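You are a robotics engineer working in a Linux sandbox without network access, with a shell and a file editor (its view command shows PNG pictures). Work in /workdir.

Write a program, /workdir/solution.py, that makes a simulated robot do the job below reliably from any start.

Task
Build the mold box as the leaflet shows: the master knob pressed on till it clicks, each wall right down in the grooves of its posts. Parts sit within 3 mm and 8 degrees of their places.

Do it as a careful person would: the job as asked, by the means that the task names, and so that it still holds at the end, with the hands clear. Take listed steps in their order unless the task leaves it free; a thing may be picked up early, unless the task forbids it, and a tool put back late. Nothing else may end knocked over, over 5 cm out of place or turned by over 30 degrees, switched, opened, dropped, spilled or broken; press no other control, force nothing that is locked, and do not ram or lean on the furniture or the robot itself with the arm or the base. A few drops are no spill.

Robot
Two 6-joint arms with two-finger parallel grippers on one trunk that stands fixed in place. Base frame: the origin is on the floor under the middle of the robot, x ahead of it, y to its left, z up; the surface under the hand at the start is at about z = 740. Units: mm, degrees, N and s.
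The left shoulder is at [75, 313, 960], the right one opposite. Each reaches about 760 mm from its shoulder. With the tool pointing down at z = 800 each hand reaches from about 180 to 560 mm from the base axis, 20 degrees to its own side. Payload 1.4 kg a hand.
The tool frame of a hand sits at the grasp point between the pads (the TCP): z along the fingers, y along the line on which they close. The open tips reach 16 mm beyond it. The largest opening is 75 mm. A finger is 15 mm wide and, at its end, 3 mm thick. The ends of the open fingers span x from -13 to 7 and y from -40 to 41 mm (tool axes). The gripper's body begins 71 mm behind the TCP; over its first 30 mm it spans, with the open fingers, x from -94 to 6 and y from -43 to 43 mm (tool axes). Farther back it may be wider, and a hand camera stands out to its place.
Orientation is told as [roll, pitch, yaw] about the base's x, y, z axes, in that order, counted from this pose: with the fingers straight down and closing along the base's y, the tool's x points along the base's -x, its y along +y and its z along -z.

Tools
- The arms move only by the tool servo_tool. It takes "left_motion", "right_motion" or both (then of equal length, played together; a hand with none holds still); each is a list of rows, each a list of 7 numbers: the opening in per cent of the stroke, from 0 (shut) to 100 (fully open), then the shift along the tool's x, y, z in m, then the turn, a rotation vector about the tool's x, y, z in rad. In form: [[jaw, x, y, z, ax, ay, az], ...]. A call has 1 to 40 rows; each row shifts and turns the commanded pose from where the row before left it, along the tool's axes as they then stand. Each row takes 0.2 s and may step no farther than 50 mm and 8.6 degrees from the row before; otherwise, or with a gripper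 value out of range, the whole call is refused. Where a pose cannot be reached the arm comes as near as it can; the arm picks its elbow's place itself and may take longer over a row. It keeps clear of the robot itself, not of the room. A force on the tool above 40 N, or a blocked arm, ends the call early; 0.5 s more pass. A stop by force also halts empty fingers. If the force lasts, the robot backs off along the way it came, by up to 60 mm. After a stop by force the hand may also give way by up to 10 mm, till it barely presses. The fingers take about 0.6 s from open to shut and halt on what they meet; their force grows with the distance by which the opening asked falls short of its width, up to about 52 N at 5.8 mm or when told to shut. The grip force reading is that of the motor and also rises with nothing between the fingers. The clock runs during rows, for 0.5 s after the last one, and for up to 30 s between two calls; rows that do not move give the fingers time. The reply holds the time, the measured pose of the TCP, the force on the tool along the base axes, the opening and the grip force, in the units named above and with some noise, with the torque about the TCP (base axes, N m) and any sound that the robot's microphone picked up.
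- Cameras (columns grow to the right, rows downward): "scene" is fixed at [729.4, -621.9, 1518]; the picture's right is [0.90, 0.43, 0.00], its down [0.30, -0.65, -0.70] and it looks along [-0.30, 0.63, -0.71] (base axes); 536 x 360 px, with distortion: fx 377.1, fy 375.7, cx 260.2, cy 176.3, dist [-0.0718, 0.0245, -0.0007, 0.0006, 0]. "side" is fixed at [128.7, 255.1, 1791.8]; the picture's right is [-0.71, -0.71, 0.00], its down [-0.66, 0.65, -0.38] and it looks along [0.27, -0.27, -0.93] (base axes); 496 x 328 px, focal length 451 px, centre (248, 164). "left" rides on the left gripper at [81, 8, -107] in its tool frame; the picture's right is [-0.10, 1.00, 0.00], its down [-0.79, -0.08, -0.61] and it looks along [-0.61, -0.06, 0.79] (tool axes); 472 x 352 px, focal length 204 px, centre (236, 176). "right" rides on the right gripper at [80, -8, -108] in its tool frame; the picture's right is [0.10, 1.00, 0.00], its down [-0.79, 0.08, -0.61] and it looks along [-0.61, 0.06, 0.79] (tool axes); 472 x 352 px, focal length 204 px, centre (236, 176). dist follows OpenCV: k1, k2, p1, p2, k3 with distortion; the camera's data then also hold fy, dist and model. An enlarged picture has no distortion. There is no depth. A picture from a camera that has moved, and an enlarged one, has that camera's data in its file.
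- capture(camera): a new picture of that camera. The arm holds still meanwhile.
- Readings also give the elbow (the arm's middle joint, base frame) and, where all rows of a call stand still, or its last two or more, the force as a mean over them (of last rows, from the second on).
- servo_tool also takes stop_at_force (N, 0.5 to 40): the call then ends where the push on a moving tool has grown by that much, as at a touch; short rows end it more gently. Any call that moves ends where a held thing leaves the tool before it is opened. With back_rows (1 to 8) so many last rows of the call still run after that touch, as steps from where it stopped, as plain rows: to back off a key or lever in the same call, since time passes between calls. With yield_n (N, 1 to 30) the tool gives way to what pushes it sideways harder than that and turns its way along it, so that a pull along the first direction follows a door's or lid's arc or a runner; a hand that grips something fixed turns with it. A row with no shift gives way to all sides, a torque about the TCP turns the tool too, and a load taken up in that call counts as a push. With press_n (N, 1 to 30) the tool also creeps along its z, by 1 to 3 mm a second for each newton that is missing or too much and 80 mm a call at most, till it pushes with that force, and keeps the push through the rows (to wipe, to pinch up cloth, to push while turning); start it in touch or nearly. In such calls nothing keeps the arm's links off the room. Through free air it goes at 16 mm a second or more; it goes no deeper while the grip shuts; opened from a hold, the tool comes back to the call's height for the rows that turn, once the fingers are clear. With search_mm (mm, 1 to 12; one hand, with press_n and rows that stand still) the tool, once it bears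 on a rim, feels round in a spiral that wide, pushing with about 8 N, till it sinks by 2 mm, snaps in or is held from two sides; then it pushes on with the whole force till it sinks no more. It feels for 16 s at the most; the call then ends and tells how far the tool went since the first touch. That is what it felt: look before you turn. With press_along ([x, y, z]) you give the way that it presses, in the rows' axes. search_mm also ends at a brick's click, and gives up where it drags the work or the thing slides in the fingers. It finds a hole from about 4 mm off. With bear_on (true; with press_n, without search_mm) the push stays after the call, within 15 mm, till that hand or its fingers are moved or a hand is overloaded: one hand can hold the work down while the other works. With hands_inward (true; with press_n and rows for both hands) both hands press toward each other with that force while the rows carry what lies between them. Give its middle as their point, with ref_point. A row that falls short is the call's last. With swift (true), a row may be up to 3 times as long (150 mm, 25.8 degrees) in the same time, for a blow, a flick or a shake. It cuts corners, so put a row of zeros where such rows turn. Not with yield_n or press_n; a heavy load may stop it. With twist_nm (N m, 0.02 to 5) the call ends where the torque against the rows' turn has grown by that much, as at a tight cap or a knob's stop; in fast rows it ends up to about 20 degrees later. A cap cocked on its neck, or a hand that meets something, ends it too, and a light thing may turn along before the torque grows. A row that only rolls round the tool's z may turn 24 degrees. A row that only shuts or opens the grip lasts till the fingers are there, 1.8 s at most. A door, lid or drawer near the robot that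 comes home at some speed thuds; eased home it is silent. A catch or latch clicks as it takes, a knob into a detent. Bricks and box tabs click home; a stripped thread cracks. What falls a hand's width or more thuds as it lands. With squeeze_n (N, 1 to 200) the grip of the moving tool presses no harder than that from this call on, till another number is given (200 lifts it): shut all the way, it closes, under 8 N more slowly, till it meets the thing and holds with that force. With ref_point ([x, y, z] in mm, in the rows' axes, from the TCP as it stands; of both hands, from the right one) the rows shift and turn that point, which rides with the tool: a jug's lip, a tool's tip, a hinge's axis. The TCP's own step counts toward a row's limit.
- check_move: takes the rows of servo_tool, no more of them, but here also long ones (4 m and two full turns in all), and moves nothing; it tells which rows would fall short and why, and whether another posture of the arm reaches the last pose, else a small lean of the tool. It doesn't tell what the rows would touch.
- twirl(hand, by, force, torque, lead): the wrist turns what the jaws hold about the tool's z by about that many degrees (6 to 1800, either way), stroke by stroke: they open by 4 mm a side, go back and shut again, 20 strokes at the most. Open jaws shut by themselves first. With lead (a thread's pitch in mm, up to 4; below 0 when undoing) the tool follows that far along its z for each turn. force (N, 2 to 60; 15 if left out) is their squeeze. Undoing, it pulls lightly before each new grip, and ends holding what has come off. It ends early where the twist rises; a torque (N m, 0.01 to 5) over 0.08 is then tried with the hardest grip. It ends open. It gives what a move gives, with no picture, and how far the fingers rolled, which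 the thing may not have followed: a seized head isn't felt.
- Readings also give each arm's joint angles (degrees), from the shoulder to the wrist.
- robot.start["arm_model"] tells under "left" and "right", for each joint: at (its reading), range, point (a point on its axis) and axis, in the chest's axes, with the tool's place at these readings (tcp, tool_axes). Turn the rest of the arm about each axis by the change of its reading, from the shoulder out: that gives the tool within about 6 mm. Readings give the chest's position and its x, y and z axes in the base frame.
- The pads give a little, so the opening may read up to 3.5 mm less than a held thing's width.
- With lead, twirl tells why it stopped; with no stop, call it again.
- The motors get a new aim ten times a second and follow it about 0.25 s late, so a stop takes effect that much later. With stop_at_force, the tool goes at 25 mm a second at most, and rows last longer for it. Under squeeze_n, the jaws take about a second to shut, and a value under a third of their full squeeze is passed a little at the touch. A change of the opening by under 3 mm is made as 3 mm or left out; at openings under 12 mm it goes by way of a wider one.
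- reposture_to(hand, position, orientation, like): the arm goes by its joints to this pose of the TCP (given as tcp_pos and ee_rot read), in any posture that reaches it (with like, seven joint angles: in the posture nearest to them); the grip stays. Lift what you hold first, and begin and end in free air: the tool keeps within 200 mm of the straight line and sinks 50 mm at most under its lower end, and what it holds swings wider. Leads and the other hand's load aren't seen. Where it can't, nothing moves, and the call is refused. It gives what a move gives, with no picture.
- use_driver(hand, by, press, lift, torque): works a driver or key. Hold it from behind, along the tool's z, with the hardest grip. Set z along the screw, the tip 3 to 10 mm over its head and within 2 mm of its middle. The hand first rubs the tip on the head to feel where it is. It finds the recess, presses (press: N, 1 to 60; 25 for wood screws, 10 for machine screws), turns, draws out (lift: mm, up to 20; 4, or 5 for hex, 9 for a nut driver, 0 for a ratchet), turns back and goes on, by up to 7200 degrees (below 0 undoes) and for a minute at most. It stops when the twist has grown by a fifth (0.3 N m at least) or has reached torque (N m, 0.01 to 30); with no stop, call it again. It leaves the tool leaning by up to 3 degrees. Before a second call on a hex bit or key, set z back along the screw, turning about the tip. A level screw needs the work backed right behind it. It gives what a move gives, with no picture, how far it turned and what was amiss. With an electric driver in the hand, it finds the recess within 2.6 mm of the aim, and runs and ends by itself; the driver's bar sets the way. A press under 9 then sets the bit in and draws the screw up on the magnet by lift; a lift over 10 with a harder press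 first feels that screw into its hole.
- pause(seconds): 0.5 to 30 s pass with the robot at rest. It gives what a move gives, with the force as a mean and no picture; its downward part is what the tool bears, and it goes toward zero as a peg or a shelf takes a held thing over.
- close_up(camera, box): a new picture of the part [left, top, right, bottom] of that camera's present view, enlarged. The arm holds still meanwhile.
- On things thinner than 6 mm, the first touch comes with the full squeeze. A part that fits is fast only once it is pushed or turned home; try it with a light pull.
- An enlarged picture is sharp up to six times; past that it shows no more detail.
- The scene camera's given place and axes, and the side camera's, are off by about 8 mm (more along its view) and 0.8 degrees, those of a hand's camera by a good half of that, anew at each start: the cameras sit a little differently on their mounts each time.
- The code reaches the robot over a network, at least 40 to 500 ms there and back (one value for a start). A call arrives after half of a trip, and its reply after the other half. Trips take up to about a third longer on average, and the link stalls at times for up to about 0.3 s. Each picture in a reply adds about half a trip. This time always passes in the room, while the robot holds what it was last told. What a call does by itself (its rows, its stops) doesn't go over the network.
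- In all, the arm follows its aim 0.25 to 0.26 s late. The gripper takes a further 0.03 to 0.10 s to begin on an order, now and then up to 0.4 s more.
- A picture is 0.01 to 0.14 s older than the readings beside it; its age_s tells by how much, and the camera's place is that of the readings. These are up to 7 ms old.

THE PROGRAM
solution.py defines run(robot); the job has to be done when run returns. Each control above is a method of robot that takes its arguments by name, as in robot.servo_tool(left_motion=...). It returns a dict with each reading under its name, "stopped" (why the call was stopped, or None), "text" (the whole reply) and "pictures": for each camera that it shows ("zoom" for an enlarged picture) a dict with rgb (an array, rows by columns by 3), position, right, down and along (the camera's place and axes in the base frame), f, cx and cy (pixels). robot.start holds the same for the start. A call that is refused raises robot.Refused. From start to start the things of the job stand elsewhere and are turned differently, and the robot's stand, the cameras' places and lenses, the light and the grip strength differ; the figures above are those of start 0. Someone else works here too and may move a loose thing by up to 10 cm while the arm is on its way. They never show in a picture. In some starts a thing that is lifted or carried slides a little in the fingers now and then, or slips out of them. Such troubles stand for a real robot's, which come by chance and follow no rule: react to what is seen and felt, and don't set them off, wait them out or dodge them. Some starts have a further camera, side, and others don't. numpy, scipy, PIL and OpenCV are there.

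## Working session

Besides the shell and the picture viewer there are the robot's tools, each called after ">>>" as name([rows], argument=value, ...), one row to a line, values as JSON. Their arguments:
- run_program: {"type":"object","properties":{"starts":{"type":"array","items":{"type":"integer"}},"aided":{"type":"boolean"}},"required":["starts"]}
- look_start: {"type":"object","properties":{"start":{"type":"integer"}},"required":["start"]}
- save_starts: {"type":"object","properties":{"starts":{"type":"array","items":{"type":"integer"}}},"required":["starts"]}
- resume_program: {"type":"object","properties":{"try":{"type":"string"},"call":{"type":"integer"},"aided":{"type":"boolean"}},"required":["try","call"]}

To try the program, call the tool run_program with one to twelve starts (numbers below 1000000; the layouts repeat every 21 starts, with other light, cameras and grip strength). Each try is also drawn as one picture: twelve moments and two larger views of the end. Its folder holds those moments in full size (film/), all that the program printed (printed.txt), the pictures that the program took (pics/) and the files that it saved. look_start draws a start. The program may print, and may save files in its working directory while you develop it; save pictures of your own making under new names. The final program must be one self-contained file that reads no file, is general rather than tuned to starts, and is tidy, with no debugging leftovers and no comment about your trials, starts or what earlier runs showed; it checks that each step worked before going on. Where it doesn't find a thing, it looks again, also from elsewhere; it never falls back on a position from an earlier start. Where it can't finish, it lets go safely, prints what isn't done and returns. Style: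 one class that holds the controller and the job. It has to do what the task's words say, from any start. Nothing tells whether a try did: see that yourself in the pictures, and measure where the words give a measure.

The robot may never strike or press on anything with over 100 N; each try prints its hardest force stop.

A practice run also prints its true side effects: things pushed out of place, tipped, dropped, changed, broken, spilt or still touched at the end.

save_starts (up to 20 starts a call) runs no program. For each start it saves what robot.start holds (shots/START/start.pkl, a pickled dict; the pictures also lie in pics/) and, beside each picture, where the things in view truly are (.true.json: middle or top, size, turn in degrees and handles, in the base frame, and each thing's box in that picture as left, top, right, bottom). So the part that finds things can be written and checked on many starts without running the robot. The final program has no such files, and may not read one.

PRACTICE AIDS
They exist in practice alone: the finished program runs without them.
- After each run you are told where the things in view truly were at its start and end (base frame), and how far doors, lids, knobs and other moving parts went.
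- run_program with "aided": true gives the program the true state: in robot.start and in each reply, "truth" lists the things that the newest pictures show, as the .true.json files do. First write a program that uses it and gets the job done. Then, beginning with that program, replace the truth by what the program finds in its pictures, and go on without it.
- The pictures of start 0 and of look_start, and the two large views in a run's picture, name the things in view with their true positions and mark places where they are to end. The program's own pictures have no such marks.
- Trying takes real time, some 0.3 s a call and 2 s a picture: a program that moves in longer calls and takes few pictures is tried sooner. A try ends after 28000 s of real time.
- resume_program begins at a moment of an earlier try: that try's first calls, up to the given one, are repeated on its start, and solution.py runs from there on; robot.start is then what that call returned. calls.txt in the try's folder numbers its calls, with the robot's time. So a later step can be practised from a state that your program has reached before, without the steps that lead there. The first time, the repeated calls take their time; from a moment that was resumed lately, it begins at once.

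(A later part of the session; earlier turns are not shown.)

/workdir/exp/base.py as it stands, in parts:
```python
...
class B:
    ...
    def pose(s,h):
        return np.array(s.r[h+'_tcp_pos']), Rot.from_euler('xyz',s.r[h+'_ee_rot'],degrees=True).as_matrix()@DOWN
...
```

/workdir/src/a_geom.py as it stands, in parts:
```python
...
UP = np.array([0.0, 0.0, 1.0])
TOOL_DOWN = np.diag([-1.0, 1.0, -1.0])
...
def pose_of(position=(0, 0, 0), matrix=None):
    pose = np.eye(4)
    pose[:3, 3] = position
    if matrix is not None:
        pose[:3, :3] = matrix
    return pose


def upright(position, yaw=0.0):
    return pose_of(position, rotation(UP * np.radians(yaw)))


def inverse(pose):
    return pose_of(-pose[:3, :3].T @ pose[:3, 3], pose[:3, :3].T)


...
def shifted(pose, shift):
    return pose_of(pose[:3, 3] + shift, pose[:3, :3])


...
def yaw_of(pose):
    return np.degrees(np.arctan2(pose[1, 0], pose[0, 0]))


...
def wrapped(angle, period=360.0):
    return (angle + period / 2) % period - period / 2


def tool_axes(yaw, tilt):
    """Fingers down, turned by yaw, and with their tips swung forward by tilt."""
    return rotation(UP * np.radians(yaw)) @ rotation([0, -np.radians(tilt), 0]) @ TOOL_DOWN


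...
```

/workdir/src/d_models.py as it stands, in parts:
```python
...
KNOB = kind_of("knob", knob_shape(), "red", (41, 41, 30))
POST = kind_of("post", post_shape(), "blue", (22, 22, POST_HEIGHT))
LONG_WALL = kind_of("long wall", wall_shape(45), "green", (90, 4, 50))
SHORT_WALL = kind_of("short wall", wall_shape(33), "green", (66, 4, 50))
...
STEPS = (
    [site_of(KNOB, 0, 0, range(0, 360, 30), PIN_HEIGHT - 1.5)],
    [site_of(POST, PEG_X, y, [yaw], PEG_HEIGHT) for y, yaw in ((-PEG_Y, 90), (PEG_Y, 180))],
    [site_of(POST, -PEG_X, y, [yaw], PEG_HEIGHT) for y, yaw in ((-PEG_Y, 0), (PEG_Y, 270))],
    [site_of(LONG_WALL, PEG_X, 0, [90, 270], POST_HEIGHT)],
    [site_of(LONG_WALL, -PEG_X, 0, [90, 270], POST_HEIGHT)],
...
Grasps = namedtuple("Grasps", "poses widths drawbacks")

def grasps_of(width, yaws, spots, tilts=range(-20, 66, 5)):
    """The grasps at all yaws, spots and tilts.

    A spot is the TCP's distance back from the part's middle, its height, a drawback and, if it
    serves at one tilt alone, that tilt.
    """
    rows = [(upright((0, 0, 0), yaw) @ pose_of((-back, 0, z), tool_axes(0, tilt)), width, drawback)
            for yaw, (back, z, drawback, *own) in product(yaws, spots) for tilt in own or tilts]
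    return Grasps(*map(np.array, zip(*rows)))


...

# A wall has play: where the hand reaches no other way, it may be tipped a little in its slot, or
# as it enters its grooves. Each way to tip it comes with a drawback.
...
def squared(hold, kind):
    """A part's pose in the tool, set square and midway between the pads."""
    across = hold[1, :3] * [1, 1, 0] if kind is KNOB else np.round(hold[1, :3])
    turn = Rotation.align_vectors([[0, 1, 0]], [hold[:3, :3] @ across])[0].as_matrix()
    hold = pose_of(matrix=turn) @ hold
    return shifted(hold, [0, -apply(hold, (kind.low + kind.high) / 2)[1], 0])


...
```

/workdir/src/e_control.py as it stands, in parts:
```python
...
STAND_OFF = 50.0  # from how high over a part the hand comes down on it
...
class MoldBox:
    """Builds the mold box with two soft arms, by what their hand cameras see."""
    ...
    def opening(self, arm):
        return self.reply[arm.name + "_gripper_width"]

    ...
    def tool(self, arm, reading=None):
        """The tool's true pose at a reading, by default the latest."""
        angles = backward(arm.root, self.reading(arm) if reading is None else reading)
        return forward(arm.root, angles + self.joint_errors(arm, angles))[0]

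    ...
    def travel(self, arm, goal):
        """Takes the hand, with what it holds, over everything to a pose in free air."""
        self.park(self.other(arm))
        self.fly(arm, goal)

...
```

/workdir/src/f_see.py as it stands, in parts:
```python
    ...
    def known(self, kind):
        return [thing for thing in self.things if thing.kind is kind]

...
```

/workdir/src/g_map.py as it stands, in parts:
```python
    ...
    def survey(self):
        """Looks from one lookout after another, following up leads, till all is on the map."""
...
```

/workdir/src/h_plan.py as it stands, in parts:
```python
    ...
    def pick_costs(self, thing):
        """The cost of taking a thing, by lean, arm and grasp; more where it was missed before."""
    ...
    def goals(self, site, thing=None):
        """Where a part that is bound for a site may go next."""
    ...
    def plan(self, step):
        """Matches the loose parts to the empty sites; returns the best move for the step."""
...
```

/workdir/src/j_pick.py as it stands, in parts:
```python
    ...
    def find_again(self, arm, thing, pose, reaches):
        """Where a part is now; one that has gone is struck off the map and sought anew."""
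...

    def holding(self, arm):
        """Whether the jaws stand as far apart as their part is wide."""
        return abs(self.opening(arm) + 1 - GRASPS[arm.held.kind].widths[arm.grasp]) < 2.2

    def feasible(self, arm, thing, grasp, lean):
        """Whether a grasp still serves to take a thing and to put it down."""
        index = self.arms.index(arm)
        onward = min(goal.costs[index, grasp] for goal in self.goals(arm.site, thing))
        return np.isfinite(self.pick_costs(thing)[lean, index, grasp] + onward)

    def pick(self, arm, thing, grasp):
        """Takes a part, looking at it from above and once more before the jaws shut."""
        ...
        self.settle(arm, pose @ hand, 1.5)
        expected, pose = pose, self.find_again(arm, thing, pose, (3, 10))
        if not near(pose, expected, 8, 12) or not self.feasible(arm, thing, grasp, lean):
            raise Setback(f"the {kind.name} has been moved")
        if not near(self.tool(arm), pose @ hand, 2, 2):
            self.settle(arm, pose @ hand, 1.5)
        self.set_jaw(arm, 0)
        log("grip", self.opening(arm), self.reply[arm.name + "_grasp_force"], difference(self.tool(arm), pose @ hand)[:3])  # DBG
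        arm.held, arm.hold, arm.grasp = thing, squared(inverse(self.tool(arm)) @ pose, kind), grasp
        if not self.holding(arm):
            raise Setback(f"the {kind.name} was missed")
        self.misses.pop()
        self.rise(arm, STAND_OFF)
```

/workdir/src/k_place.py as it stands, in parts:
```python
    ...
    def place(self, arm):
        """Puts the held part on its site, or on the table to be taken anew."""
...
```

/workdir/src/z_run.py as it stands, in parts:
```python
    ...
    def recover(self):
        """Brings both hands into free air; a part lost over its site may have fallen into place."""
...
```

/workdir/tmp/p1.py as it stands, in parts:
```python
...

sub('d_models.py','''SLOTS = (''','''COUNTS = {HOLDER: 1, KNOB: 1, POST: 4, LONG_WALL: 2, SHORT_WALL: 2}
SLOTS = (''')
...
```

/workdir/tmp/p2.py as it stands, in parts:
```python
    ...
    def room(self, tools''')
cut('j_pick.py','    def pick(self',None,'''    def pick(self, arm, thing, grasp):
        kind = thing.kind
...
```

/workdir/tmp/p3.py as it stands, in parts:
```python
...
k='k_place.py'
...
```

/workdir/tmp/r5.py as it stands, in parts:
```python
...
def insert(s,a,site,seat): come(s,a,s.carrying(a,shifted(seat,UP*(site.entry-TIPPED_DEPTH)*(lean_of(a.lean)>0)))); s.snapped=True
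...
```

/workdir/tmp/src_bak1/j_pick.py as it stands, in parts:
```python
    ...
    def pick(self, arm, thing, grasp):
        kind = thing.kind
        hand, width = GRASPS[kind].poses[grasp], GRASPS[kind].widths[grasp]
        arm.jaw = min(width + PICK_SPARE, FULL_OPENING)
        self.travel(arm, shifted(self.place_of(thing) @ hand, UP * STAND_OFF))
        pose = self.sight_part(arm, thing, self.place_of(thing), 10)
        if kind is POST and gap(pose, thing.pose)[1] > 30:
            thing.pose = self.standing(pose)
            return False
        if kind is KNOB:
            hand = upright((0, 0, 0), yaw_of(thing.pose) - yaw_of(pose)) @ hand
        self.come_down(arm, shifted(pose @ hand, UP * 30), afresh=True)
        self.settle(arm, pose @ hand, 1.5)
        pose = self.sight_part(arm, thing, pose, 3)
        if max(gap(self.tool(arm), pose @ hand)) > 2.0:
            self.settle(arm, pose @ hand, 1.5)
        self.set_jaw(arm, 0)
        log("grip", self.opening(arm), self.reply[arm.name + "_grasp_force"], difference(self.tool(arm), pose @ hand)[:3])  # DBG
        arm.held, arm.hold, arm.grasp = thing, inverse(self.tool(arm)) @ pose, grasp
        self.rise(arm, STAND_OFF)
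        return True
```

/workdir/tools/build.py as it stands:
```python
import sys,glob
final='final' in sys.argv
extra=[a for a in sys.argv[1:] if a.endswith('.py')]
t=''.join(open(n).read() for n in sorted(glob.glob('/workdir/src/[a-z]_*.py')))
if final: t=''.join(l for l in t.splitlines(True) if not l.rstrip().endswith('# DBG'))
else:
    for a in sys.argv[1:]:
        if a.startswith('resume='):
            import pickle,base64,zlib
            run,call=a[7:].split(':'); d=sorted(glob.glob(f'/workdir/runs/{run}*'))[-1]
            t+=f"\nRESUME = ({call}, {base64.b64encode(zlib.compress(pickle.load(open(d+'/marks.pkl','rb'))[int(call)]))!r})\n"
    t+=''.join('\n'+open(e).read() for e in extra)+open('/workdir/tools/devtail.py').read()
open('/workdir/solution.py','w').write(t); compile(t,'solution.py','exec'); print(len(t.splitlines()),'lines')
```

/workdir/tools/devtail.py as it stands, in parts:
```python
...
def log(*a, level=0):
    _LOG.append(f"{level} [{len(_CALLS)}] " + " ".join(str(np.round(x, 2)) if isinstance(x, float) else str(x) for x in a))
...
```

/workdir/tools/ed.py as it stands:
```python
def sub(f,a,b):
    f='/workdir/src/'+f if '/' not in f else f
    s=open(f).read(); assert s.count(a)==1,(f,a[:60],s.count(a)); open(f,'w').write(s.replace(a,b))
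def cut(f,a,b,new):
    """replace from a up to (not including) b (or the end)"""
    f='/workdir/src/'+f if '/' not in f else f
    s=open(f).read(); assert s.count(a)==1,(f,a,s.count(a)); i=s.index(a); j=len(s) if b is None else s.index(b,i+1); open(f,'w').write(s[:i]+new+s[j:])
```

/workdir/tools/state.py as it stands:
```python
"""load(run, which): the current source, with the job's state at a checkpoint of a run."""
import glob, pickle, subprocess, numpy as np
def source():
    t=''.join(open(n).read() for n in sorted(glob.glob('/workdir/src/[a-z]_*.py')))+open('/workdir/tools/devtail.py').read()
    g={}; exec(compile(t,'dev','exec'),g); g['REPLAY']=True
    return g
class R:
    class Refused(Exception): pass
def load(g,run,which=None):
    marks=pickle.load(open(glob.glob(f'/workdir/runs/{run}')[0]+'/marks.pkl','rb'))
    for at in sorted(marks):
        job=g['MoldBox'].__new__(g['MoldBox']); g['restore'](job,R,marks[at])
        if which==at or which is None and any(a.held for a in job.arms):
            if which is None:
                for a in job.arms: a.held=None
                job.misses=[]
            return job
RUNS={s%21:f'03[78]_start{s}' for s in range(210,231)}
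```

```bash
cd /workdir && cat > tmp/e.py <<'EOF'
import sys; sys.path.insert(0,'tools')
from ed import *
cut('d_models.py','def grasps_of','# A wall has play','''def grips(width, yaws, spots, tilts=range(-20, 66, 5)):
    """Each spot is the TCP's distance back from the part's middle, its height and a drawback."""
    return [(upright((0, 0, 0), yaw) @ pose_of((-back, 0, z), tool_axes(0, tilt)), width, drawback)
            for yaw, (back, z, drawback), tilt in product(yaws, spots, tilts)]


def grasps_of(*lists):
    return Grasps(*map(np.array, zip(*sum(lists, []))))


PINCH = 14.0  # from this drawback on, a grasp is a mere pinch, only good for fetching a far part
ALL_ROUND = range(0, 360, 15)
POST_SPOTS = ((0, 38, 0.0), (7, 44, 1.0), (10, 50, 3.0), (16, 50, PINCH))
WALL_SPOTS = ((0, 38, 0.0), (10, 38, 0.3), (-10, 38, 0.5), (20, 40, 1.0), (0, 46, 2.0),
              (12, 47, 2.5))
GRASPS = {
    KNOB: grasps_of(grips(40.5, ALL_ROUND, ((2, 23, 0.0), (8, 26, 1.0)), range(10, 56, 5)),
                    grips(40.5, ALL_ROUND, [(13, 32, PINCH)], [52.5]),
                    grips(40.5, ALL_ROUND, [(12, 36, 2 * PINCH)], [55])),
    POST: grasps_of(grips(22.0, range(0, 360, 90), POST_SPOTS),
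                    grips(31.0, [yaw for yaw in ALL_ROUND if yaw % 90], [(8, 50, 2 * PINCH)], [60])),
    LONG_WALL: grasps_of(grips(4.0, (0, 180), WALL_SPOTS)),
    SHORT_WALL: grasps_of(grips(4.0, (0, 180), WALL_SPOTS)),
}

''')
cut('j_pick.py','    def holding','    def feasible','''    def holding(self, arm):
        """Whether the jaws stand as far apart as their part is wide."""
        widths = GRASPS[arm.held.kind].widths
        return widths.min() - 2.2 < self.opening(arm) + 1 < widths[arm.grasp] + 2.2

''')
sub('j_pick.py','''        arm.held, arm.hold, arm.grasp = thing, squared(inverse(self.tool(arm)) @ pose, kind), grasp
''','''        arm.held, arm.hold, arm.grasp = thing, inverse(self.tool(arm)) @ pose, grasp
        if GRASPS[kind].drawbacks[grasp] < PINCH:
            arm.hold = squared(arm.hold, kind)
''')
EOF
python3 tmp/e.py
cat > exp/far2.py <<'EOF'
def build(self):
    self.survey()
    arm = self.arms[0]; G = GRASPS[POST]
    offs = np.array([round(wrapped(yaw_of(p @ pose_of(matrix=TOOL_DOWN)), 90)) for p in G.poses])
    site = STEPS[1][0]
    for want in WANT:
        best = (np.inf,)
        for post in self.known(POST):
            onward = np.min([goal.costs for goal in self.goals(site, post)], axis=0)[0]
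            costs = self.pick_costs(post)[0, 0] + onward + np.where((G.widths > 30) & (np.abs(offs) == want), 0, np.inf)
            costs -= np.linalg.norm(post.pose[:2, 3] - arm.root[:2, 3]) / 10
            if costs.min() < best[0]: best = (costs.min(), post, costs.argmin())
        log("SETUP", want, best[0])
        if np.isinf(best[0]): continue
        _, post, grasp = best
        log("SETUP", post.pose[:2, 3], yaw_of(post.pose), offs[grasp])
        arm.site = site
        try:
            self.pick(arm, post, grasp)
            log("carried", self.opening(arm))
            self.place(arm)
            log("put", post.pose[:2, 3], yaw_of(post.pose))
            a2, thing, g2, a2.site = self.plan(STEPS[1])
            costs = self.pick_costs(post)[0]; i, g2 = np.unravel_index(costs.argmin(), costs.shape); a2 = self.arms[i]
            a2.jaw = 40
            self.travel(a2, shifted(post.pose @ G.poses[g2], UP * STAND_OFF))
            self.find_again(a2, post, post.pose, (10, 30))
        except Setback as e:
            log("SETBACK", str(e)); self.recover(); self.survey()
MoldBox.build = build
WANT = [45, 30, 15, 30, 15]
EOF
grep checkpoint runs/038_start229/log.txt | head -3; python3 tools/build.py exp/far2.py resume=043_start319:39
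```

```text
0 [0] checkpoint 0
0 [21] checkpoint 21
0 [41] checkpoint 41
2164 lines
```

>>> resume_program(try="043_start319", call=39)

```text
start 319: the program ran to its end; ended at 381 s after 120 calls; force stops 0; side effects: none; picture: runs/047_start319/film.png
truly, at the start (base frame, mm): corner post middle [503.0, -234.0, 765.0], turned 145.0 degrees; corner post middle [514.0, -182.0, 765.0], turned 119.0 degrees; corner post middle [404.0, -369.0, 765.0], turned -14.0 degrees; corner post middle [552.0, -335.0, 765.0], turned -27.0 degrees; long mold wall middle [438.0, 235.0, 769.0], turned -101.0 degrees; short mold wall middle [481.0, 226.0, 769.0], turned -101.0 degrees; long mold wall middle [524.0, 217.0, 769.0], turned -101.0 degrees; short mold wall middle [567.0, 209.0, 769.0], turned -101.0 degrees; master knob middle [679.0, -114.0, 755.0], turned -79.0 degrees; wall holder middle [502.0, 222.0, 748.0], turned -101.0 degrees
truly, at the end (base frame, mm): corner post middle [336.0, 117.0, 765.0], turned 179.0 degrees; corner post middle [336.0, -34.0, 765.0], turned 136.0 degrees; corner post middle [404.0, -369.0, 765.0], turned -14.0 degrees; corner post middle [362.0, -181.0, 765.0], turned 74.0 degrees; long mold wall middle [438.0, 235.0, 769.0], turned -101.0 degrees; short mold wall middle [481.0, 226.0, 769.0], turned -101.0 degrees; long mold wall middle [524.0, 217.0, 769.0], turned -101.0 degrees; short mold wall middle [567.0, 209.0, 769.0], turned -101.0 degrees; master knob middle [679.0, -114.0, 755.0], turned -79.0 degrees; wall holder middle [502.0, 222.0, 748.0], turned -101.0 degrees
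```

```bash
cd /workdir && python3 tools/build.py final; grep -E "^0" runs/047_start319/log.txt | grep -v bear | cut -c1-150 | tail -62
```

```text
2019 lines
0 [3] found knob [ 675.24 -102.66  739.29] -5.35 0.75
0 [4] found post [ 554.83 -333.14  734.78] -26.86 0.73
0 [5] found post [ 503.81 -230.4   735.31] 146.1 0.76
0 [6] found post [ 513.11 -175.71  737.9 ] 119.65 0.75
0 [25] found holder [495.18 226.   740.24] 79.19 0.88
0 [29] holder ways [[2, 9, 11], [32, 30, 20, 11]]
0 [32] found post [ 403.13 -367.4   738.62] -12.84 0.84
0 [32] SETUP 45 -8.1
0 [32] SETUP [ 513.11 -175.71] 119.65 -45
0 [34] part post 10 [ 1.28 -1.2   0.13  0.    0.    0.91]
0 [35] part post 12 [-1.93  1.56  0.62  0.    0.   -1.03]
0 [39] part post 3 [ 0.78  1.1   1.56  0.    0.   -1.59]
0 [42] grip 29.6 51.1 [-0.04  1.04 -0.95]
0 [43] carried 29.6
0 [43] goal post [330.   0. 740.] 0.0 21.8
0 [49] put [330.   0.] 180.0
0 [49] plan post 1.69 left 153
0 [52] part post 10 [ 0.47 -5.05  1.37  0.    0.    0.9 ]
0 [52] SETUP 30 -10.71
0 [52] SETUP [ 554.83 -333.14] -26.86 -30
0 [55] part post 10 [-1.75  2.48 -0.47  0.    0.    0.19]
0 [60] part post 3 [ 0.19  1.11  0.79  0.    0.   -0.38]
0 [60] SETBACK the post has been moved
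0 [61] SETUP 15 -10.53
0 [61] SETUP [ 553.27 -329.55] -27.05 15
0 [63] part post 10 [-1.19 -2.01 -0.47  0.    0.    0.61]
0 [69] part post 3 [1.26 0.55 1.4  0.   0.   0.39]
0 [72] grip 21.5 51.0 [-0.    0.12 -0.28]
0 [73] carried 21.5
0 [73] goal post [ 360. -180.  740.] 0.0 21.8
0 [79] put [ 360. -180.] 60.0
0 [79] plan post 1.69 left 153
0 [81] part post 10 [-0.25  6.56 -0.4   0.    0.   15.43]
0 [81] SETUP 30 -5.87
0 [81] SETUP [ 501.88 -228.84] 145.07 -30
0 [83] part post 10 [ 2.56  0.3  -0.03  0.    0.    1.31]
0 [88] part post 3 [ 0.6   1.98  1.54  0.    0.   -0.74]
0 [91] grip 28.5 51.3 [-0.77  0.67 -0.9 ]
0 [92] carried 28.5
0 [92] goal post [330. 120. 740.] 0.0 21.8
0 [98] put [330. 120.] 180.0
0 [98] plan post 1.69 left 153
0 [101] part post 10 [ 0.84 -4.45  0.8   0.    0.   -1.63]
0 [101] SETUP 15 -1.13
0 [101] SETUP [330.47  -5.05] -179.1 -15
0 [104] part post 10 [ 1.48 10.5   3.1   0.    0.   -0.01]
0 [108] part post 3 [ 1.63  1.55  1.15  0.    0.   -3.26]
0 [110] grip 21.1 51.0 [-0.66 -0.01  0.05]
0 [111] carried 21.1
0 [111] goal post [330. -30. 740.] 0.0 21.8
0 [117] put [330. -30.] 150.0
0 [117] plan post 1.69 left 153
0 [120] part post 10 [  1.83  -3.03   1.74   0.     0.   -13.98]
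0 [120] cpu 65.03
```

```bash
cd /workdir && python3 tools/build.py final && python3 tmp/lint.py; awk 'length>100{print FILENAME": "FNR": "length}' solution.py; diff tmp/final_v1.py solution.py
```

```text
2019 lines
unused ['run', '__init__']
undefined top y
undefined top yaw
undefined top angle
undefined top drawback
unused local joint_errors {'self'}
unused local mount {'self'}
unused local limbs {'self'}
unused local clearance {'self'}
unused local heading {'self'}
unused local walls_in {'self'}
unused local strain {'self'}
unused local stages {'self'}
unused local fit_held {'self'}
unused local carrying {'self'}
missing attrs []
solution.py: 712: 101
692c692
< def grasps_of(width, yaws, spots, tilts=range(-20, 66, 5)):
---
> def grips(width, yaws, spots, tilts=range(-20, 66, 5)):
694c694
<     rows = [(upright((0, 0, 0), yaw) @ pose_of((-back, 0, z), tool_axes(0, tilt)), width, drawback)
---
>     return [(upright((0, 0, 0), yaw) @ pose_of((-back, 0, z), tool_axes(0, tilt)), width, drawback)
696d695
<     return Grasps(*map(np.array, zip(*rows)))
699c698,704
< POST_SPOTS = ((0, 38, 0.0), (7, 44, 1.0), (10, 50, 3.0), (16, 50, 14.0))
---
> def grasps_of(*lists):
>     return Grasps(*map(np.array, zip(*sum(lists, []))))
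> 
> 
> PINCH = 14.0  # from this drawback on, a grasp is a mere pinch, only good for fetching a far part
> ALL_ROUND = range(0, 360, 15)
> POST_SPOTS = ((0, 38, 0.0), (7, 44, 1.0), (10, 50, 3.0), (16, 50, PINCH))
703,706c708,714
<     KNOB: grasps_of(40.5, range(0, 360, 15), ((2, 23, 0.0), (8, 26, 1.0)), range(10, 56, 5)),
<     POST: grasps_of(22.0, range(0, 360, 90), POST_SPOTS),
<     LONG_WALL: grasps_of(4.0, (0, 180), WALL_SPOTS),
<     SHORT_WALL: grasps_of(4.0, (0, 180), WALL_SPOTS),
---
>     KNOB: grasps_of(grips(40.5, ALL_ROUND, ((2, 23, 0.0), (8, 26, 1.0)), range(10, 56, 5)),
>                     grips(40.5, ALL_ROUND, [(13, 32, PINCH)], [52.5]),
>                     grips(40.5, ALL_ROUND, [(12, 36, 2 * PINCH)], [55])),
>     POST: grasps_of(grips(22.0, range(0, 360, 90), POST_SPOTS),
>                     grips(31.0, [yaw for yaw in ALL_ROUND if yaw % 90], [(8, 50, 2 * PINCH)], [60])),
>     LONG_WALL: grasps_of(grips(4.0, (0, 180), WALL_SPOTS)),
>     SHORT_WALL: grasps_of(grips(4.0, (0, 180), WALL_SPOTS)),
1418a1427
>         direct[..., GRASPS[kind].drawbacks >= PINCH] = np.inf
1588c1597,1598
<         return abs(self.opening(arm) + 1 - GRASPS[arm.held.kind].widths[arm.grasp]) < 2.2
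---
>         widths = GRASPS[arm.held.kind].widths
>         return widths.min() - 2.2 < self.opening(arm) + 1 < widths[arm.grasp] + 2.2
1620c1630,1632
<         arm.held, arm.hold, arm.grasp = thing, squared(inverse(self.tool(arm)) @ pose, kind), grasp
---
>         arm.held, arm.hold, arm.grasp = thing, inverse(self.tool(arm)) @ pose, grasp
>         if GRASPS[kind].drawbacks[grasp] < PINCH:
>             arm.hold = squared(arm.hold, kind)
```

```bash
cd /workdir && export OMP_NUM_THREADS=1 OPENBLAS_NUM_THREADS=1; (python3 tmp/r5.py l 26 84 0 13 > tmp/r5c.txt 2>&1 &); python3 tmp/r5.py l 119 124 1 21 81 > tmp/r5d.txt 2>&1; sleep 10; cat tmp/r5c.txt tmp/r5d.txt | cut -c1-420
```

```text
26 OK 11 max 37.69 nowatch 0 leans [0, 0, 0, 0] []  30
84 OK 10 max 39.05 nowatch 0 leans [0, 0, 0, 0] []  24
0 OK 9 max 4.4 nowatch 0 leans [0, 0, 0, 0] []  18
13 OK 10 max 12.13 nowatch 0 leans [0, 0, 0, 0] []  26
119 OK 11 max 40.57 nowatch 0 leans [0, 0, 0, 0] []  28
124 FAIL 9 max inf nowatch 0 leans [6, 0, 0] [(8, 'no short wall can be reached')] {'plate': [567.0, 46.0], 'holder': [[589.0, 281.0, -92.0]], 'leaflet': [[851.0, 172.0, -4.0]], 'knob': [[580.0, -129.0, 167.0]], 'post': [[398.0, 0.0, 32.0], [462.0, -408.0, 18.0], [571.0, -427.0, 98.0], [443.0, 91.0, -98.0]]} 20
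1 OK 9 max 5.03 nowatch 0 leans [0, 0, 0, 0] []  22
21 OK 9 max 13.09 nowatch 0 leans [0, 0, 0, 0] []  21
81 OK 9 max 15.76 nowatch 0 leans [0, 0, 0, 0] []  19
```

```bash
cd /workdir && cat > tmp/e.py <<'EOF'
import sys; sys.path.insert(0,'tools')
from ed import *
sub('d_models.py','''ALL_ROUND = range(0, 360, 15)
''','''ALL_ROUND = range(0, 360, 15)
ASKEW = [yaw for yaw in ALL_ROUND if yaw % 90]
''')
sub('d_models.py','grips(31.0, [yaw for yaw in ALL_ROUND if yaw % 90], ','grips(31.0, ASKEW, ')
sub('d_models.py','''def grasps_of(*lists):
''','''def grasps_of(*lists):
    """All the grips of some lists, as arrays."""
''')
EOF
python3 tmp/e.py && python3 tools/build.py final && cp solution.py tmp/final_v2.py && awk 'length>100' solution.py | wc -l; grep -nE "DBG|log\(|show\(|checkpoint|open\(|pickle|truth" solution.py; python3 -c "import solution; print({k.name: len(v.poses) for k, v in solution.GRASPS.items()})"; rm -rf __pycache__; df -h /workdir | tail -1
```

```text
2021 lines
0
{'knob': 528, 'post': 308, 'long wall': 216, 'short wall': 216}
/dev/vda        252G  5.1G   77G   7% /
```

>>> run_program(starts=[340,341,342,343,344,345,346,347,348,349,350,351])

```text
start 340: the program ran to its end; ended at 928 s after 417 calls; force stops 0; side effects: none; picture: runs/048_start340/film.png
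truly, at the start (base frame, mm): corner post middle [503.0, -234.0, 765.0], turned 145.0 degrees; corner post middle [514.0, -182.0, 765.0], turned 119.0 degrees; corner post middle [404.0, -369.0, 765.0], turned -14.0 degrees; corner post middle [552.0, -335.0, 765.0], turned -27.0 degrees; long mold wall middle [438.0, 235.0, 769.0], turned -101.0 degrees; short mold wall middle [481.0, 226.0, 769.0], turned -101.0 degrees; long mold wall middle [524.0, 217.0, 769.0], turned -101.0 degrees; short mold wall middle [567.0, 209.0, 769.0], turned -101.0 degrees; master knob middle [679.0, -114.0, 755.0], turned -79.0 degrees; wall holder middle [502.0, 222.0, 748.0], turned -101.0 degrees
truly, at the end (base frame, mm): corner post middle [559.0, -52.0, 777.0], turned 90.0 degrees; corner post middle [559.0, 52.0, 777.0], turned 179.0 degrees; corner post middle [479.0, 52.0, 777.0], turned -90.0 degrees; corner post middle [479.0, -52.0, 777.0], turned 3.0 degrees; long mold wall middle [479.0, 1.0, 777.0], turned -90.0 degrees; short mold wall middle [520.0, -52.0, 777.0], turned 180.0 degrees; long mold wall middle [559.0, 0.0, 777.0], turned -90.0 degrees; short mold wall middle [519.0, 52.0, 777.0], turned -180.0 degrees; master knob middle [519.0, 0.0, 767.0], turned -117.0 degrees; wall holder middle [504.0, 221.0, 748.0], turned -101.0 degrees
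The mold box is built.

start 341: the program ran to its end; ended at 692 s after 396 calls; force stops 0; side effects: none; picture: runs/048_start341/film.png
truly, at the start (base frame, mm): corner post middle [423.0, -43.0, 765.0], turned -31.0 degrees; corner post middle [615.0, -154.0, 765.0], turned 42.0 degrees; corner post middle [538.0, -174.0, 765.0], turned -105.0 degrees; corner post middle [526.0, -253.0, 765.0], turned -58.0 degrees; long mold wall middle [378.0, 243.0, 769.0], turned -117.0 degrees; short mold wall middle [417.0, 223.0, 769.0], turned -117.0 degrees; long mold wall middle [457.0, 203.0, 769.0], turned -117.0 degrees; short mold wall middle [496.0, 183.0, 769.0], turned -117.0 degrees; master knob middle [677.0, -100.0, 755.0], turned 162.0 degrees; wall holder middle [437.0, 213.0, 748.0], turned -117.0 degrees
truly, at the end (base frame, mm): corner post middle [479.0, 52.0, 777.0], turned -90.0 degrees; corner post middle [479.0, -52.0, 777.0], turned 1.0 degrees; corner post middle [559.0, 52.0, 777.0], turned 178.0 degrees; corner post middle [559.0, -52.0, 777.0], turned 90.0 degrees; long mold wall middle [479.0, 1.0, 777.0], turned 90.0 degrees; short mold wall middle [520.0, -51.0, 777.0], turned 180.0 degrees; long mold wall middle [559.0, 0.0, 777.0], turned -90.0 degrees; short mold wall middle [519.0, 52.0, 777.0], turned -180.0 degrees; master knob middle [519.0, 0.0, 767.0], turned -120.0 degrees; wall holder middle [436.0, 213.0, 748.0], turned -117.0 degrees
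The mold box is built.

start 342: the program ran to its end; ended at 783 s after 430 calls; force stops 0; side effects: none; picture: runs/048_start342/film.png
truly, at the start (base frame, mm): corner post middle [625.0, -99.0, 765.0], turned -57.0 degrees; corner post middle [494.0, -180.0, 765.0], turned -39.0 degrees; corner post middle [396.0, -274.0, 765.0], turned 88.0 degrees; corner post middle [535.0, -291.0, 765.0], turned -44.0 degrees; long mold wall middle [426.0, 347.0, 769.0], turned -77.0 degrees; short mold wall middle [469.0, 357.0, 769.0], turned -77.0 degrees; long mold wall middle [512.0, 368.0, 769.0], turned -77.0 degrees; short mold wall middle [555.0, 378.0, 769.0], turned -77.0 degrees; master knob middle [513.0, -60.0, 755.0], turned 108.0 degrees; wall holder middle [490.0, 363.0, 748.0], turned -77.0 degrees
truly, at the end (base frame, mm): corner post middle [479.0, 48.0, 777.0], turned 3.0 degrees; corner post middle [479.0, 152.0, 777.0], turned -90.0 degrees; corner post middle [559.0, 48.0, 777.0], turned 89.0 degrees; corner post middle [559.0, 152.0, 777.0], turned 177.0 degrees; long mold wall middle [479.0, 101.0, 777.0], turned -90.0 degrees; short mold wall middle [519.0, 153.0, 777.0], turned 1.0 degrees; long mold wall middle [559.0, 101.0, 777.0], turned -90.0 degrees; short mold wall middle [519.0, 49.0, 777.0], turned 0.0 degrees; master knob middle [519.0, 100.0, 767.0], turned 47.0 degrees; wall holder middle [489.0, 362.0, 748.0], turned -77.0 degrees
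The mold box is built.

start 343: the program ran to its end; ended at 676 s after 392 calls; force stops 0; side effects: none; picture: runs/048_start343/film.png
truly, at the start (base frame, mm): corner post middle [480.0, -86.0, 765.0], turned 37.0 degrees; corner post middle [567.0, -44.0, 765.0], turned 129.0 degrees; corner post middle [370.0, -186.0, 765.0], turned -167.0 degrees; corner post middle [725.0, -150.0, 765.0], turned 24.0 degrees; long mold wall middle [460.0, 278.0, 769.0], turned -58.0 degrees; short mold wall middle [497.0, 301.0, 769.0], turned -58.0 degrees; long mold wall middle [534.0, 324.0, 769.0], turned -58.0 degrees; short mold wall middle [572.0, 347.0, 769.0], turned -58.0 degrees; master knob middle [624.0, -88.0, 755.0], turned -83.0 degrees; wall holder middle [516.0, 313.0, 748.0], turned -58.0 degrees
truly, at the end (base frame, mm): corner post middle [559.0, 48.0, 777.0], turned 87.0 degrees; corner post middle [559.0, 152.0, 777.0], turned 177.0 degrees; corner post middle [479.0, 152.0, 777.0], turned -90.0 degrees; corner post middle [479.0, 48.0, 777.0], turned 3.0 degrees; long mold wall middle [559.0, 101.0, 777.0], turned -89.0 degrees; short mold wall middle [519.0, 153.0, 777.0], turned 1.0 degrees; long mold wall middle [479.0, 100.0, 777.0], turned -90.0 degrees; short mold wall middle [519.0, 49.0, 777.0], turned 0.0 degrees; master knob middle [519.0, 100.0, 767.0], turned -88.0 degrees; wall holder middle [514.0, 312.0, 748.0], turned -58.0 degrees
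The mold box is built.

start 344: the program ran to its end; ended at 784 s after 415 calls; force stops 0; side effects: none; picture: runs/048_start344/film.png
truly, at the start (base frame, mm): corner post middle [361.0, -93.0, 765.0], turned 61.0 degrees; corner post middle [519.0, -148.0, 765.0], turned 131.0 degrees; corner post middle [662.0, -128.0, 765.0], turned 125.0 degrees; corner post middle [460.0, -332.0, 765.0], turned 156.0 degrees; long mold wall middle [422.0, 372.0, 769.0], turned -107.0 degrees; short mold wall middle [464.0, 359.0, 769.0], turned -107.0 degrees; long mold wall middle [506.0, 347.0, 769.0], turned -107.0 degrees; short mold wall middle [548.0, 334.0, 769.0], turned -107.0 degrees; master knob middle [580.0, -135.0, 755.0], turned -41.0 degrees; wall holder middle [485.0, 353.0, 748.0], turned -107.0 degrees
truly, at the end (base frame, mm): corner post middle [479.0, 48.0, 777.0], turned 3.0 degrees; corner post middle [559.0, 152.0, 777.0], turned 179.0 degrees; corner post middle [559.0, 48.0, 777.0], turned 90.0 degrees; corner post middle [479.0, 152.0, 777.0], turned -90.0 degrees; long mold wall middle [559.0, 101.0, 777.0], turned 90.0 degrees; short mold wall middle [519.0, 153.0, 777.0], turned -180.0 degrees; long mold wall middle [479.0, 101.0, 777.0], turned 90.0 degrees; short mold wall middle [520.0, 49.0, 777.0], turned 180.0 degrees; master knob middle [519.0, 100.0, 767.0], turned -43.0 degrees; wall holder middle [484.0, 353.0, 748.0], turned -106.0 degrees
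The mold box is built.

start 345: the program ran to its end; ended at 686 s after 409 calls; force stops 0; side effects: none; picture: runs/048_start345/film.png
truly, at the start (base frame, mm): corner post middle [410.0, -165.0, 765.0], turned -77.0 degrees; corner post middle [457.0, -306.0, 765.0], turned -144.0 degrees; corner post middle [484.0, -260.0, 765.0], turned -148.0 degrees; corner post middle [570.0, -293.0, 765.0], turned 77.0 degrees; long mold wall middle [400.0, 263.0, 769.0], turned -125.0 degrees; short mold wall middle [436.0, 238.0, 769.0], turned -125.0 degrees; long mold wall middle [472.0, 213.0, 769.0], turned -125.0 degrees; short mold wall middle [508.0, 188.0, 769.0], turned -125.0 degrees; master knob middle [670.0, 8.0, 755.0], turned 88.0 degrees; wall holder middle [454.0, 225.0, 748.0], turned -125.0 degrees
truly, at the end (base frame, mm): corner post middle [479.0, -52.0, 777.0], turned 3.0 degrees; corner post middle [559.0, 52.0, 777.0], turned 178.0 degrees; corner post middle [479.0, 52.0, 777.0], turned -90.0 degrees; corner post middle [559.0, -52.0, 777.0], turned 89.0 degrees; long mold wall middle [479.0, 1.0, 777.0], turned 90.0 degrees; short mold wall middle [520.0, -52.0, 777.0], turned 180.0 degrees; long mold wall middle [559.0, 0.0, 777.0], turned -90.0 degrees; short mold wall middle [519.0, 52.0, 777.0], turned -180.0 degrees; master knob middle [519.0, 0.0, 767.0], turned 105.0 degrees; wall holder middle [451.0, 227.0, 748.0], turned -125.0 degrees
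The mold box is built.

start 346: the program ran to its end; ended at 853 s after 408 calls; force stops 0; side effects: none; picture: runs/048_start346/film.png
truly, at the start (base frame, mm): corner post middle [425.0, -145.0, 765.0], turned -117.0 degrees; corner post middle [529.0, -229.0, 765.0], turned 13.0 degrees; corner post middle [629.0, -152.0, 765.0], turned -155.0 degrees; corner post middle [631.0, -304.0, 765.0], turned -117.0 degrees; long mold wall middle [430.0, 366.0, 769.0], turned -126.0 degrees; short mold wall middle [466.0, 340.0, 769.0], turned -126.0 degrees; long mold wall middle [502.0, 315.0, 769.0], turned -126.0 degrees; short mold wall middle [538.0, 289.0, 769.0], turned -126.0 degrees; master knob middle [539.0, -117.0, 755.0], turned -79.0 degrees; wall holder middle [484.0, 327.0, 748.0], turned -126.0 degrees
truly, at the end (base frame, mm): corner post middle [559.0, 102.0, 777.0], turned 178.0 degrees; corner post middle [559.0, -2.0, 777.0], turned 89.0 degrees; corner post middle [479.0, 102.0, 777.0], turned -88.0 degrees; corner post middle [479.0, -2.0, 777.0], turned 3.0 degrees; long mold wall middle [559.0, 50.0, 777.0], turned 90.0 degrees; short mold wall middle [519.0, 102.0, 777.0], turned -180.0 degrees; long mold wall middle [479.0, 51.0, 777.0], turned 89.0 degrees; short mold wall middle [520.0, -1.0, 777.0], turned -180.0 degrees; master knob middle [519.0, 50.0, 767.0], turned -103.0 degrees; wall holder middle [483.0, 328.0, 748.0], turned -125.0 degrees
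The mold box is built.

start 347: the program ran to its end; ended at 675 s after 395 calls; force stops 0; side effects: none; picture: runs/048_start347/film.png
truly, at the start (base frame, mm): corner post middle [442.0, -180.0, 765.0], turned -39.0 degrees; corner post middle [534.0, -251.0, 765.0], turned -80.0 degrees; corner post middle [699.0, -298.0, 765.0], turned 40.0 degrees; corner post middle [541.0, -495.0, 765.0], turned 79.0 degrees; long mold wall middle [412.0, 213.0, 769.0], turned -120.0 degrees; short mold wall middle [450.0, 191.0, 769.0], turned -120.0 degrees; long mold wall middle [488.0, 168.0, 769.0], turned -120.0 degrees; short mold wall middle [525.0, 146.0, 769.0], turned -120.0 degrees; master knob middle [645.0, -185.0, 755.0], turned -27.0 degrees; wall holder middle [469.0, 180.0, 748.0], turned -120.0 degrees
truly, at the end (base frame, mm): corner post middle [479.0, 2.0, 777.0], turned -89.0 degrees; corner post middle [559.0, 2.0, 777.0], turned 178.0 degrees; corner post middle [479.0, -102.0, 777.0], turned 0.0 degrees; corner post middle [559.0, -102.0, 777.0], turned 87.0 degrees; long mold wall middle [479.0, -50.0, 777.0], turned 90.0 degrees; short mold wall middle [518.0, -101.0, 777.0], turned -180.0 degrees; long mold wall middle [559.0, -50.0, 777.0], turned -90.0 degrees; short mold wall middle [519.0, 2.0, 777.0], turned -180.0 degrees; master knob middle [519.0, -50.0, 767.0], turned 61.0 degrees; wall holder middle [467.0, 180.0, 748.0], turned -120.0 degrees
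The mold box is built.

start 348: the program ran to its end; ended at 713 s after 393 calls; force stops 0; side effects: none; picture: runs/048_start348/film.png
truly, at the start (base frame, mm): corner post middle [338.0, -67.0, 765.0], turned 95.0 degrees; corner post middle [554.0, -114.0, 765.0], turned -156.0 degrees; corner post middle [548.0, -322.0, 765.0], turned -179.0 degrees; corner post middle [456.0, -365.0, 765.0], turned 34.0 degrees; long mold wall middle [420.0, 212.0, 769.0], turned -65.0 degrees; short mold wall middle [460.0, 231.0, 769.0], turned -65.0 degrees; long mold wall middle [500.0, 249.0, 769.0], turned -65.0 degrees; short mold wall middle [540.0, 268.0, 769.0], turned -65.0 degrees; master knob middle [569.0, -60.0, 755.0], turned -81.0 degrees; wall holder middle [480.0, 240.0, 748.0], turned -65.0 degrees
truly, at the end (base frame, mm): corner post middle [559.0, 102.0, 777.0], turned 178.0 degrees; corner post middle [479.0, 102.0, 777.0], turned -90.0 degrees; corner post middle [479.0, -2.0, 777.0], turned 2.0 degrees; corner post middle [559.0, -2.0, 777.0], turned 92.0 degrees; long mold wall middle [559.0, 51.0, 777.0], turned -90.0 degrees; short mold wall middle [520.0, 103.0, 777.0], turned 0.0 degrees; long mold wall middle [479.0, 51.0, 777.0], turned -90.0 degrees; short mold wall middle [518.0, -2.0, 777.0], turned -1.0 degrees; master knob middle [519.0, 50.0, 767.0], turned -104.0 degrees; wall holder middle [479.0, 240.0, 748.0], turned -65.0 degrees
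The mold box is built.

start 349: the program ran to its end; ended at 690 s after 402 calls; force stops 0; side effects: none; picture: runs/048_start349/film.png
truly, at the start (base frame, mm): corner post middle [377.0, -230.0, 765.0], turned 110.0 degrees; corner post middle [627.0, -224.0, 765.0], turned 0.0 degrees; corner post middle [465.0, -398.0, 765.0], turned -92.0 degrees; corner post middle [583.0, -510.0, 765.0], turned 95.0 degrees; long mold wall middle [472.0, 114.0, 769.0], turned -92.0 degrees; short mold wall middle [516.0, 113.0, 769.0], turned -92.0 degrees; long mold wall middle [560.0, 111.0, 769.0], turned -92.0 degrees; short mold wall middle [604.0, 110.0, 769.0], turned -92.0 degrees; master knob middle [498.0, -280.0, 755.0], turned 166.0 degrees; wall holder middle [538.0, 112.0, 748.0], turned -92.0 degrees
truly, at the end (base frame, mm): corner post middle [559.0, -48.0, 777.0], turned 178.0 degrees; corner post middle [479.0, -152.0, 777.0], turned 3.0 degrees; corner post middle [479.0, -48.0, 777.0], turned -90.0 degrees; corner post middle [559.0, -152.0, 777.0], turned 90.0 degrees; long mold wall middle [559.0, -100.0, 777.0], turned -90.0 degrees; short mold wall middle [519.0, -47.0, 777.0], turned 0.0 degrees; long mold wall middle [479.0, -99.0, 777.0], turned -90.0 degrees; short mold wall middle [520.0, -151.0, 777.0], turned 0.0 degrees; master knob middle [519.0, -100.0, 767.0], turned 152.0 degrees
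The mold box is built.

start 350: the program ran to its end; ended at 703 s after 400 calls; force stops 0; side effects: none; picture: runs/048_start350/film.png
truly, at the start (base frame, mm): corner post middle [407.0, 28.0, 765.0], turned 140.0 degrees; corner post middle [424.0, -72.0, 765.0], turned -52.0 degrees; corner post middle [586.0, -310.0, 765.0], turned -147.0 degrees; corner post middle [500.0, -298.0, 765.0], turned -18.0 degrees; long mold wall middle [366.0, 217.0, 769.0], turned -90.0 degrees; short mold wall middle [410.0, 216.0, 769.0], turned -90.0 degrees; long mold wall middle [454.0, 216.0, 769.0], turned -90.0 degrees; short mold wall middle [498.0, 216.0, 769.0], turned -90.0 degrees; master knob middle [604.0, -154.0, 755.0], turned 157.0 degrees; wall holder middle [432.0, 216.0, 748.0], turned -90.0 degrees
truly, at the end (base frame, mm): corner post middle [559.0, 102.0, 777.0], turned 180.0 degrees; corner post middle [479.0, 102.0, 777.0], turned -89.0 degrees; corner post middle [479.0, -2.0, 777.0], turned 2.0 degrees; corner post middle [559.0, -2.0, 777.0], turned 89.0 degrees; long mold wall middle [559.0, 51.0, 777.0], turned -90.0 degrees; short mold wall middle [519.0, 103.0, 777.0], turned 0.0 degrees; long mold wall middle [479.0, 51.0, 777.0], turned -90.0 degrees; short mold wall middle [520.0, -2.0, 777.0], turned 0.0 degrees; master knob middle [519.0, 50.0, 767.0], turned -179.0 degrees; wall holder middle [431.0, 216.0, 748.0], turned -90.0 degrees
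The mold box is built.

start 351: the program ran to its end; ended at 675 s after 400 calls; force stops 0; side effects: none; picture: runs/048_start351/film.png
truly, at the start (base frame, mm): corner post middle [477.0, -108.0, 765.0], turned -155.0 degrees; corner post middle [421.0, -110.0, 765.0], turned -139.0 degrees; corner post middle [629.0, -193.0, 765.0], turned 13.0 degrees; corner post middle [489.0, -217.0, 765.0], turned 164.0 degrees; long mold wall middle [431.0, 210.0, 769.0], turned -84.0 degrees; short mold wall middle [475.0, 214.0, 769.0], turned -84.0 degrees; long mold wall middle [519.0, 219.0, 769.0], turned -84.0 degrees; short mold wall middle [562.0, 224.0, 769.0], turned -84.0 degrees; master knob middle [548.0, -121.0, 755.0], turned 166.0 degrees; wall holder middle [497.0, 217.0, 748.0], turned -84.0 degrees
truly, at the end (base frame, mm): corner post middle [559.0, 102.0, 777.0], turned 180.0 degrees; corner post middle [479.0, 102.0, 777.0], turned -89.0 degrees; corner post middle [479.0, -2.0, 777.0], turned 2.0 degrees; corner post middle [559.0, -2.0, 777.0], turned 89.0 degrees; long mold wall middle [559.0, 51.0, 777.0], turned -90.0 degrees; short mold wall middle [519.0, 103.0, 777.0], turned 0.0 degrees; long mold wall middle [479.0, 51.0, 777.0], turned -90.0 degrees; short mold wall middle [519.0, -2.0, 777.0], turned 0.0 degrees; master knob middle [519.0, 50.0, 767.0], turned 151.0 degrees; wall holder middle [495.0, 217.0, 748.0], turned -83.0 degrees
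The mold box is built.
```

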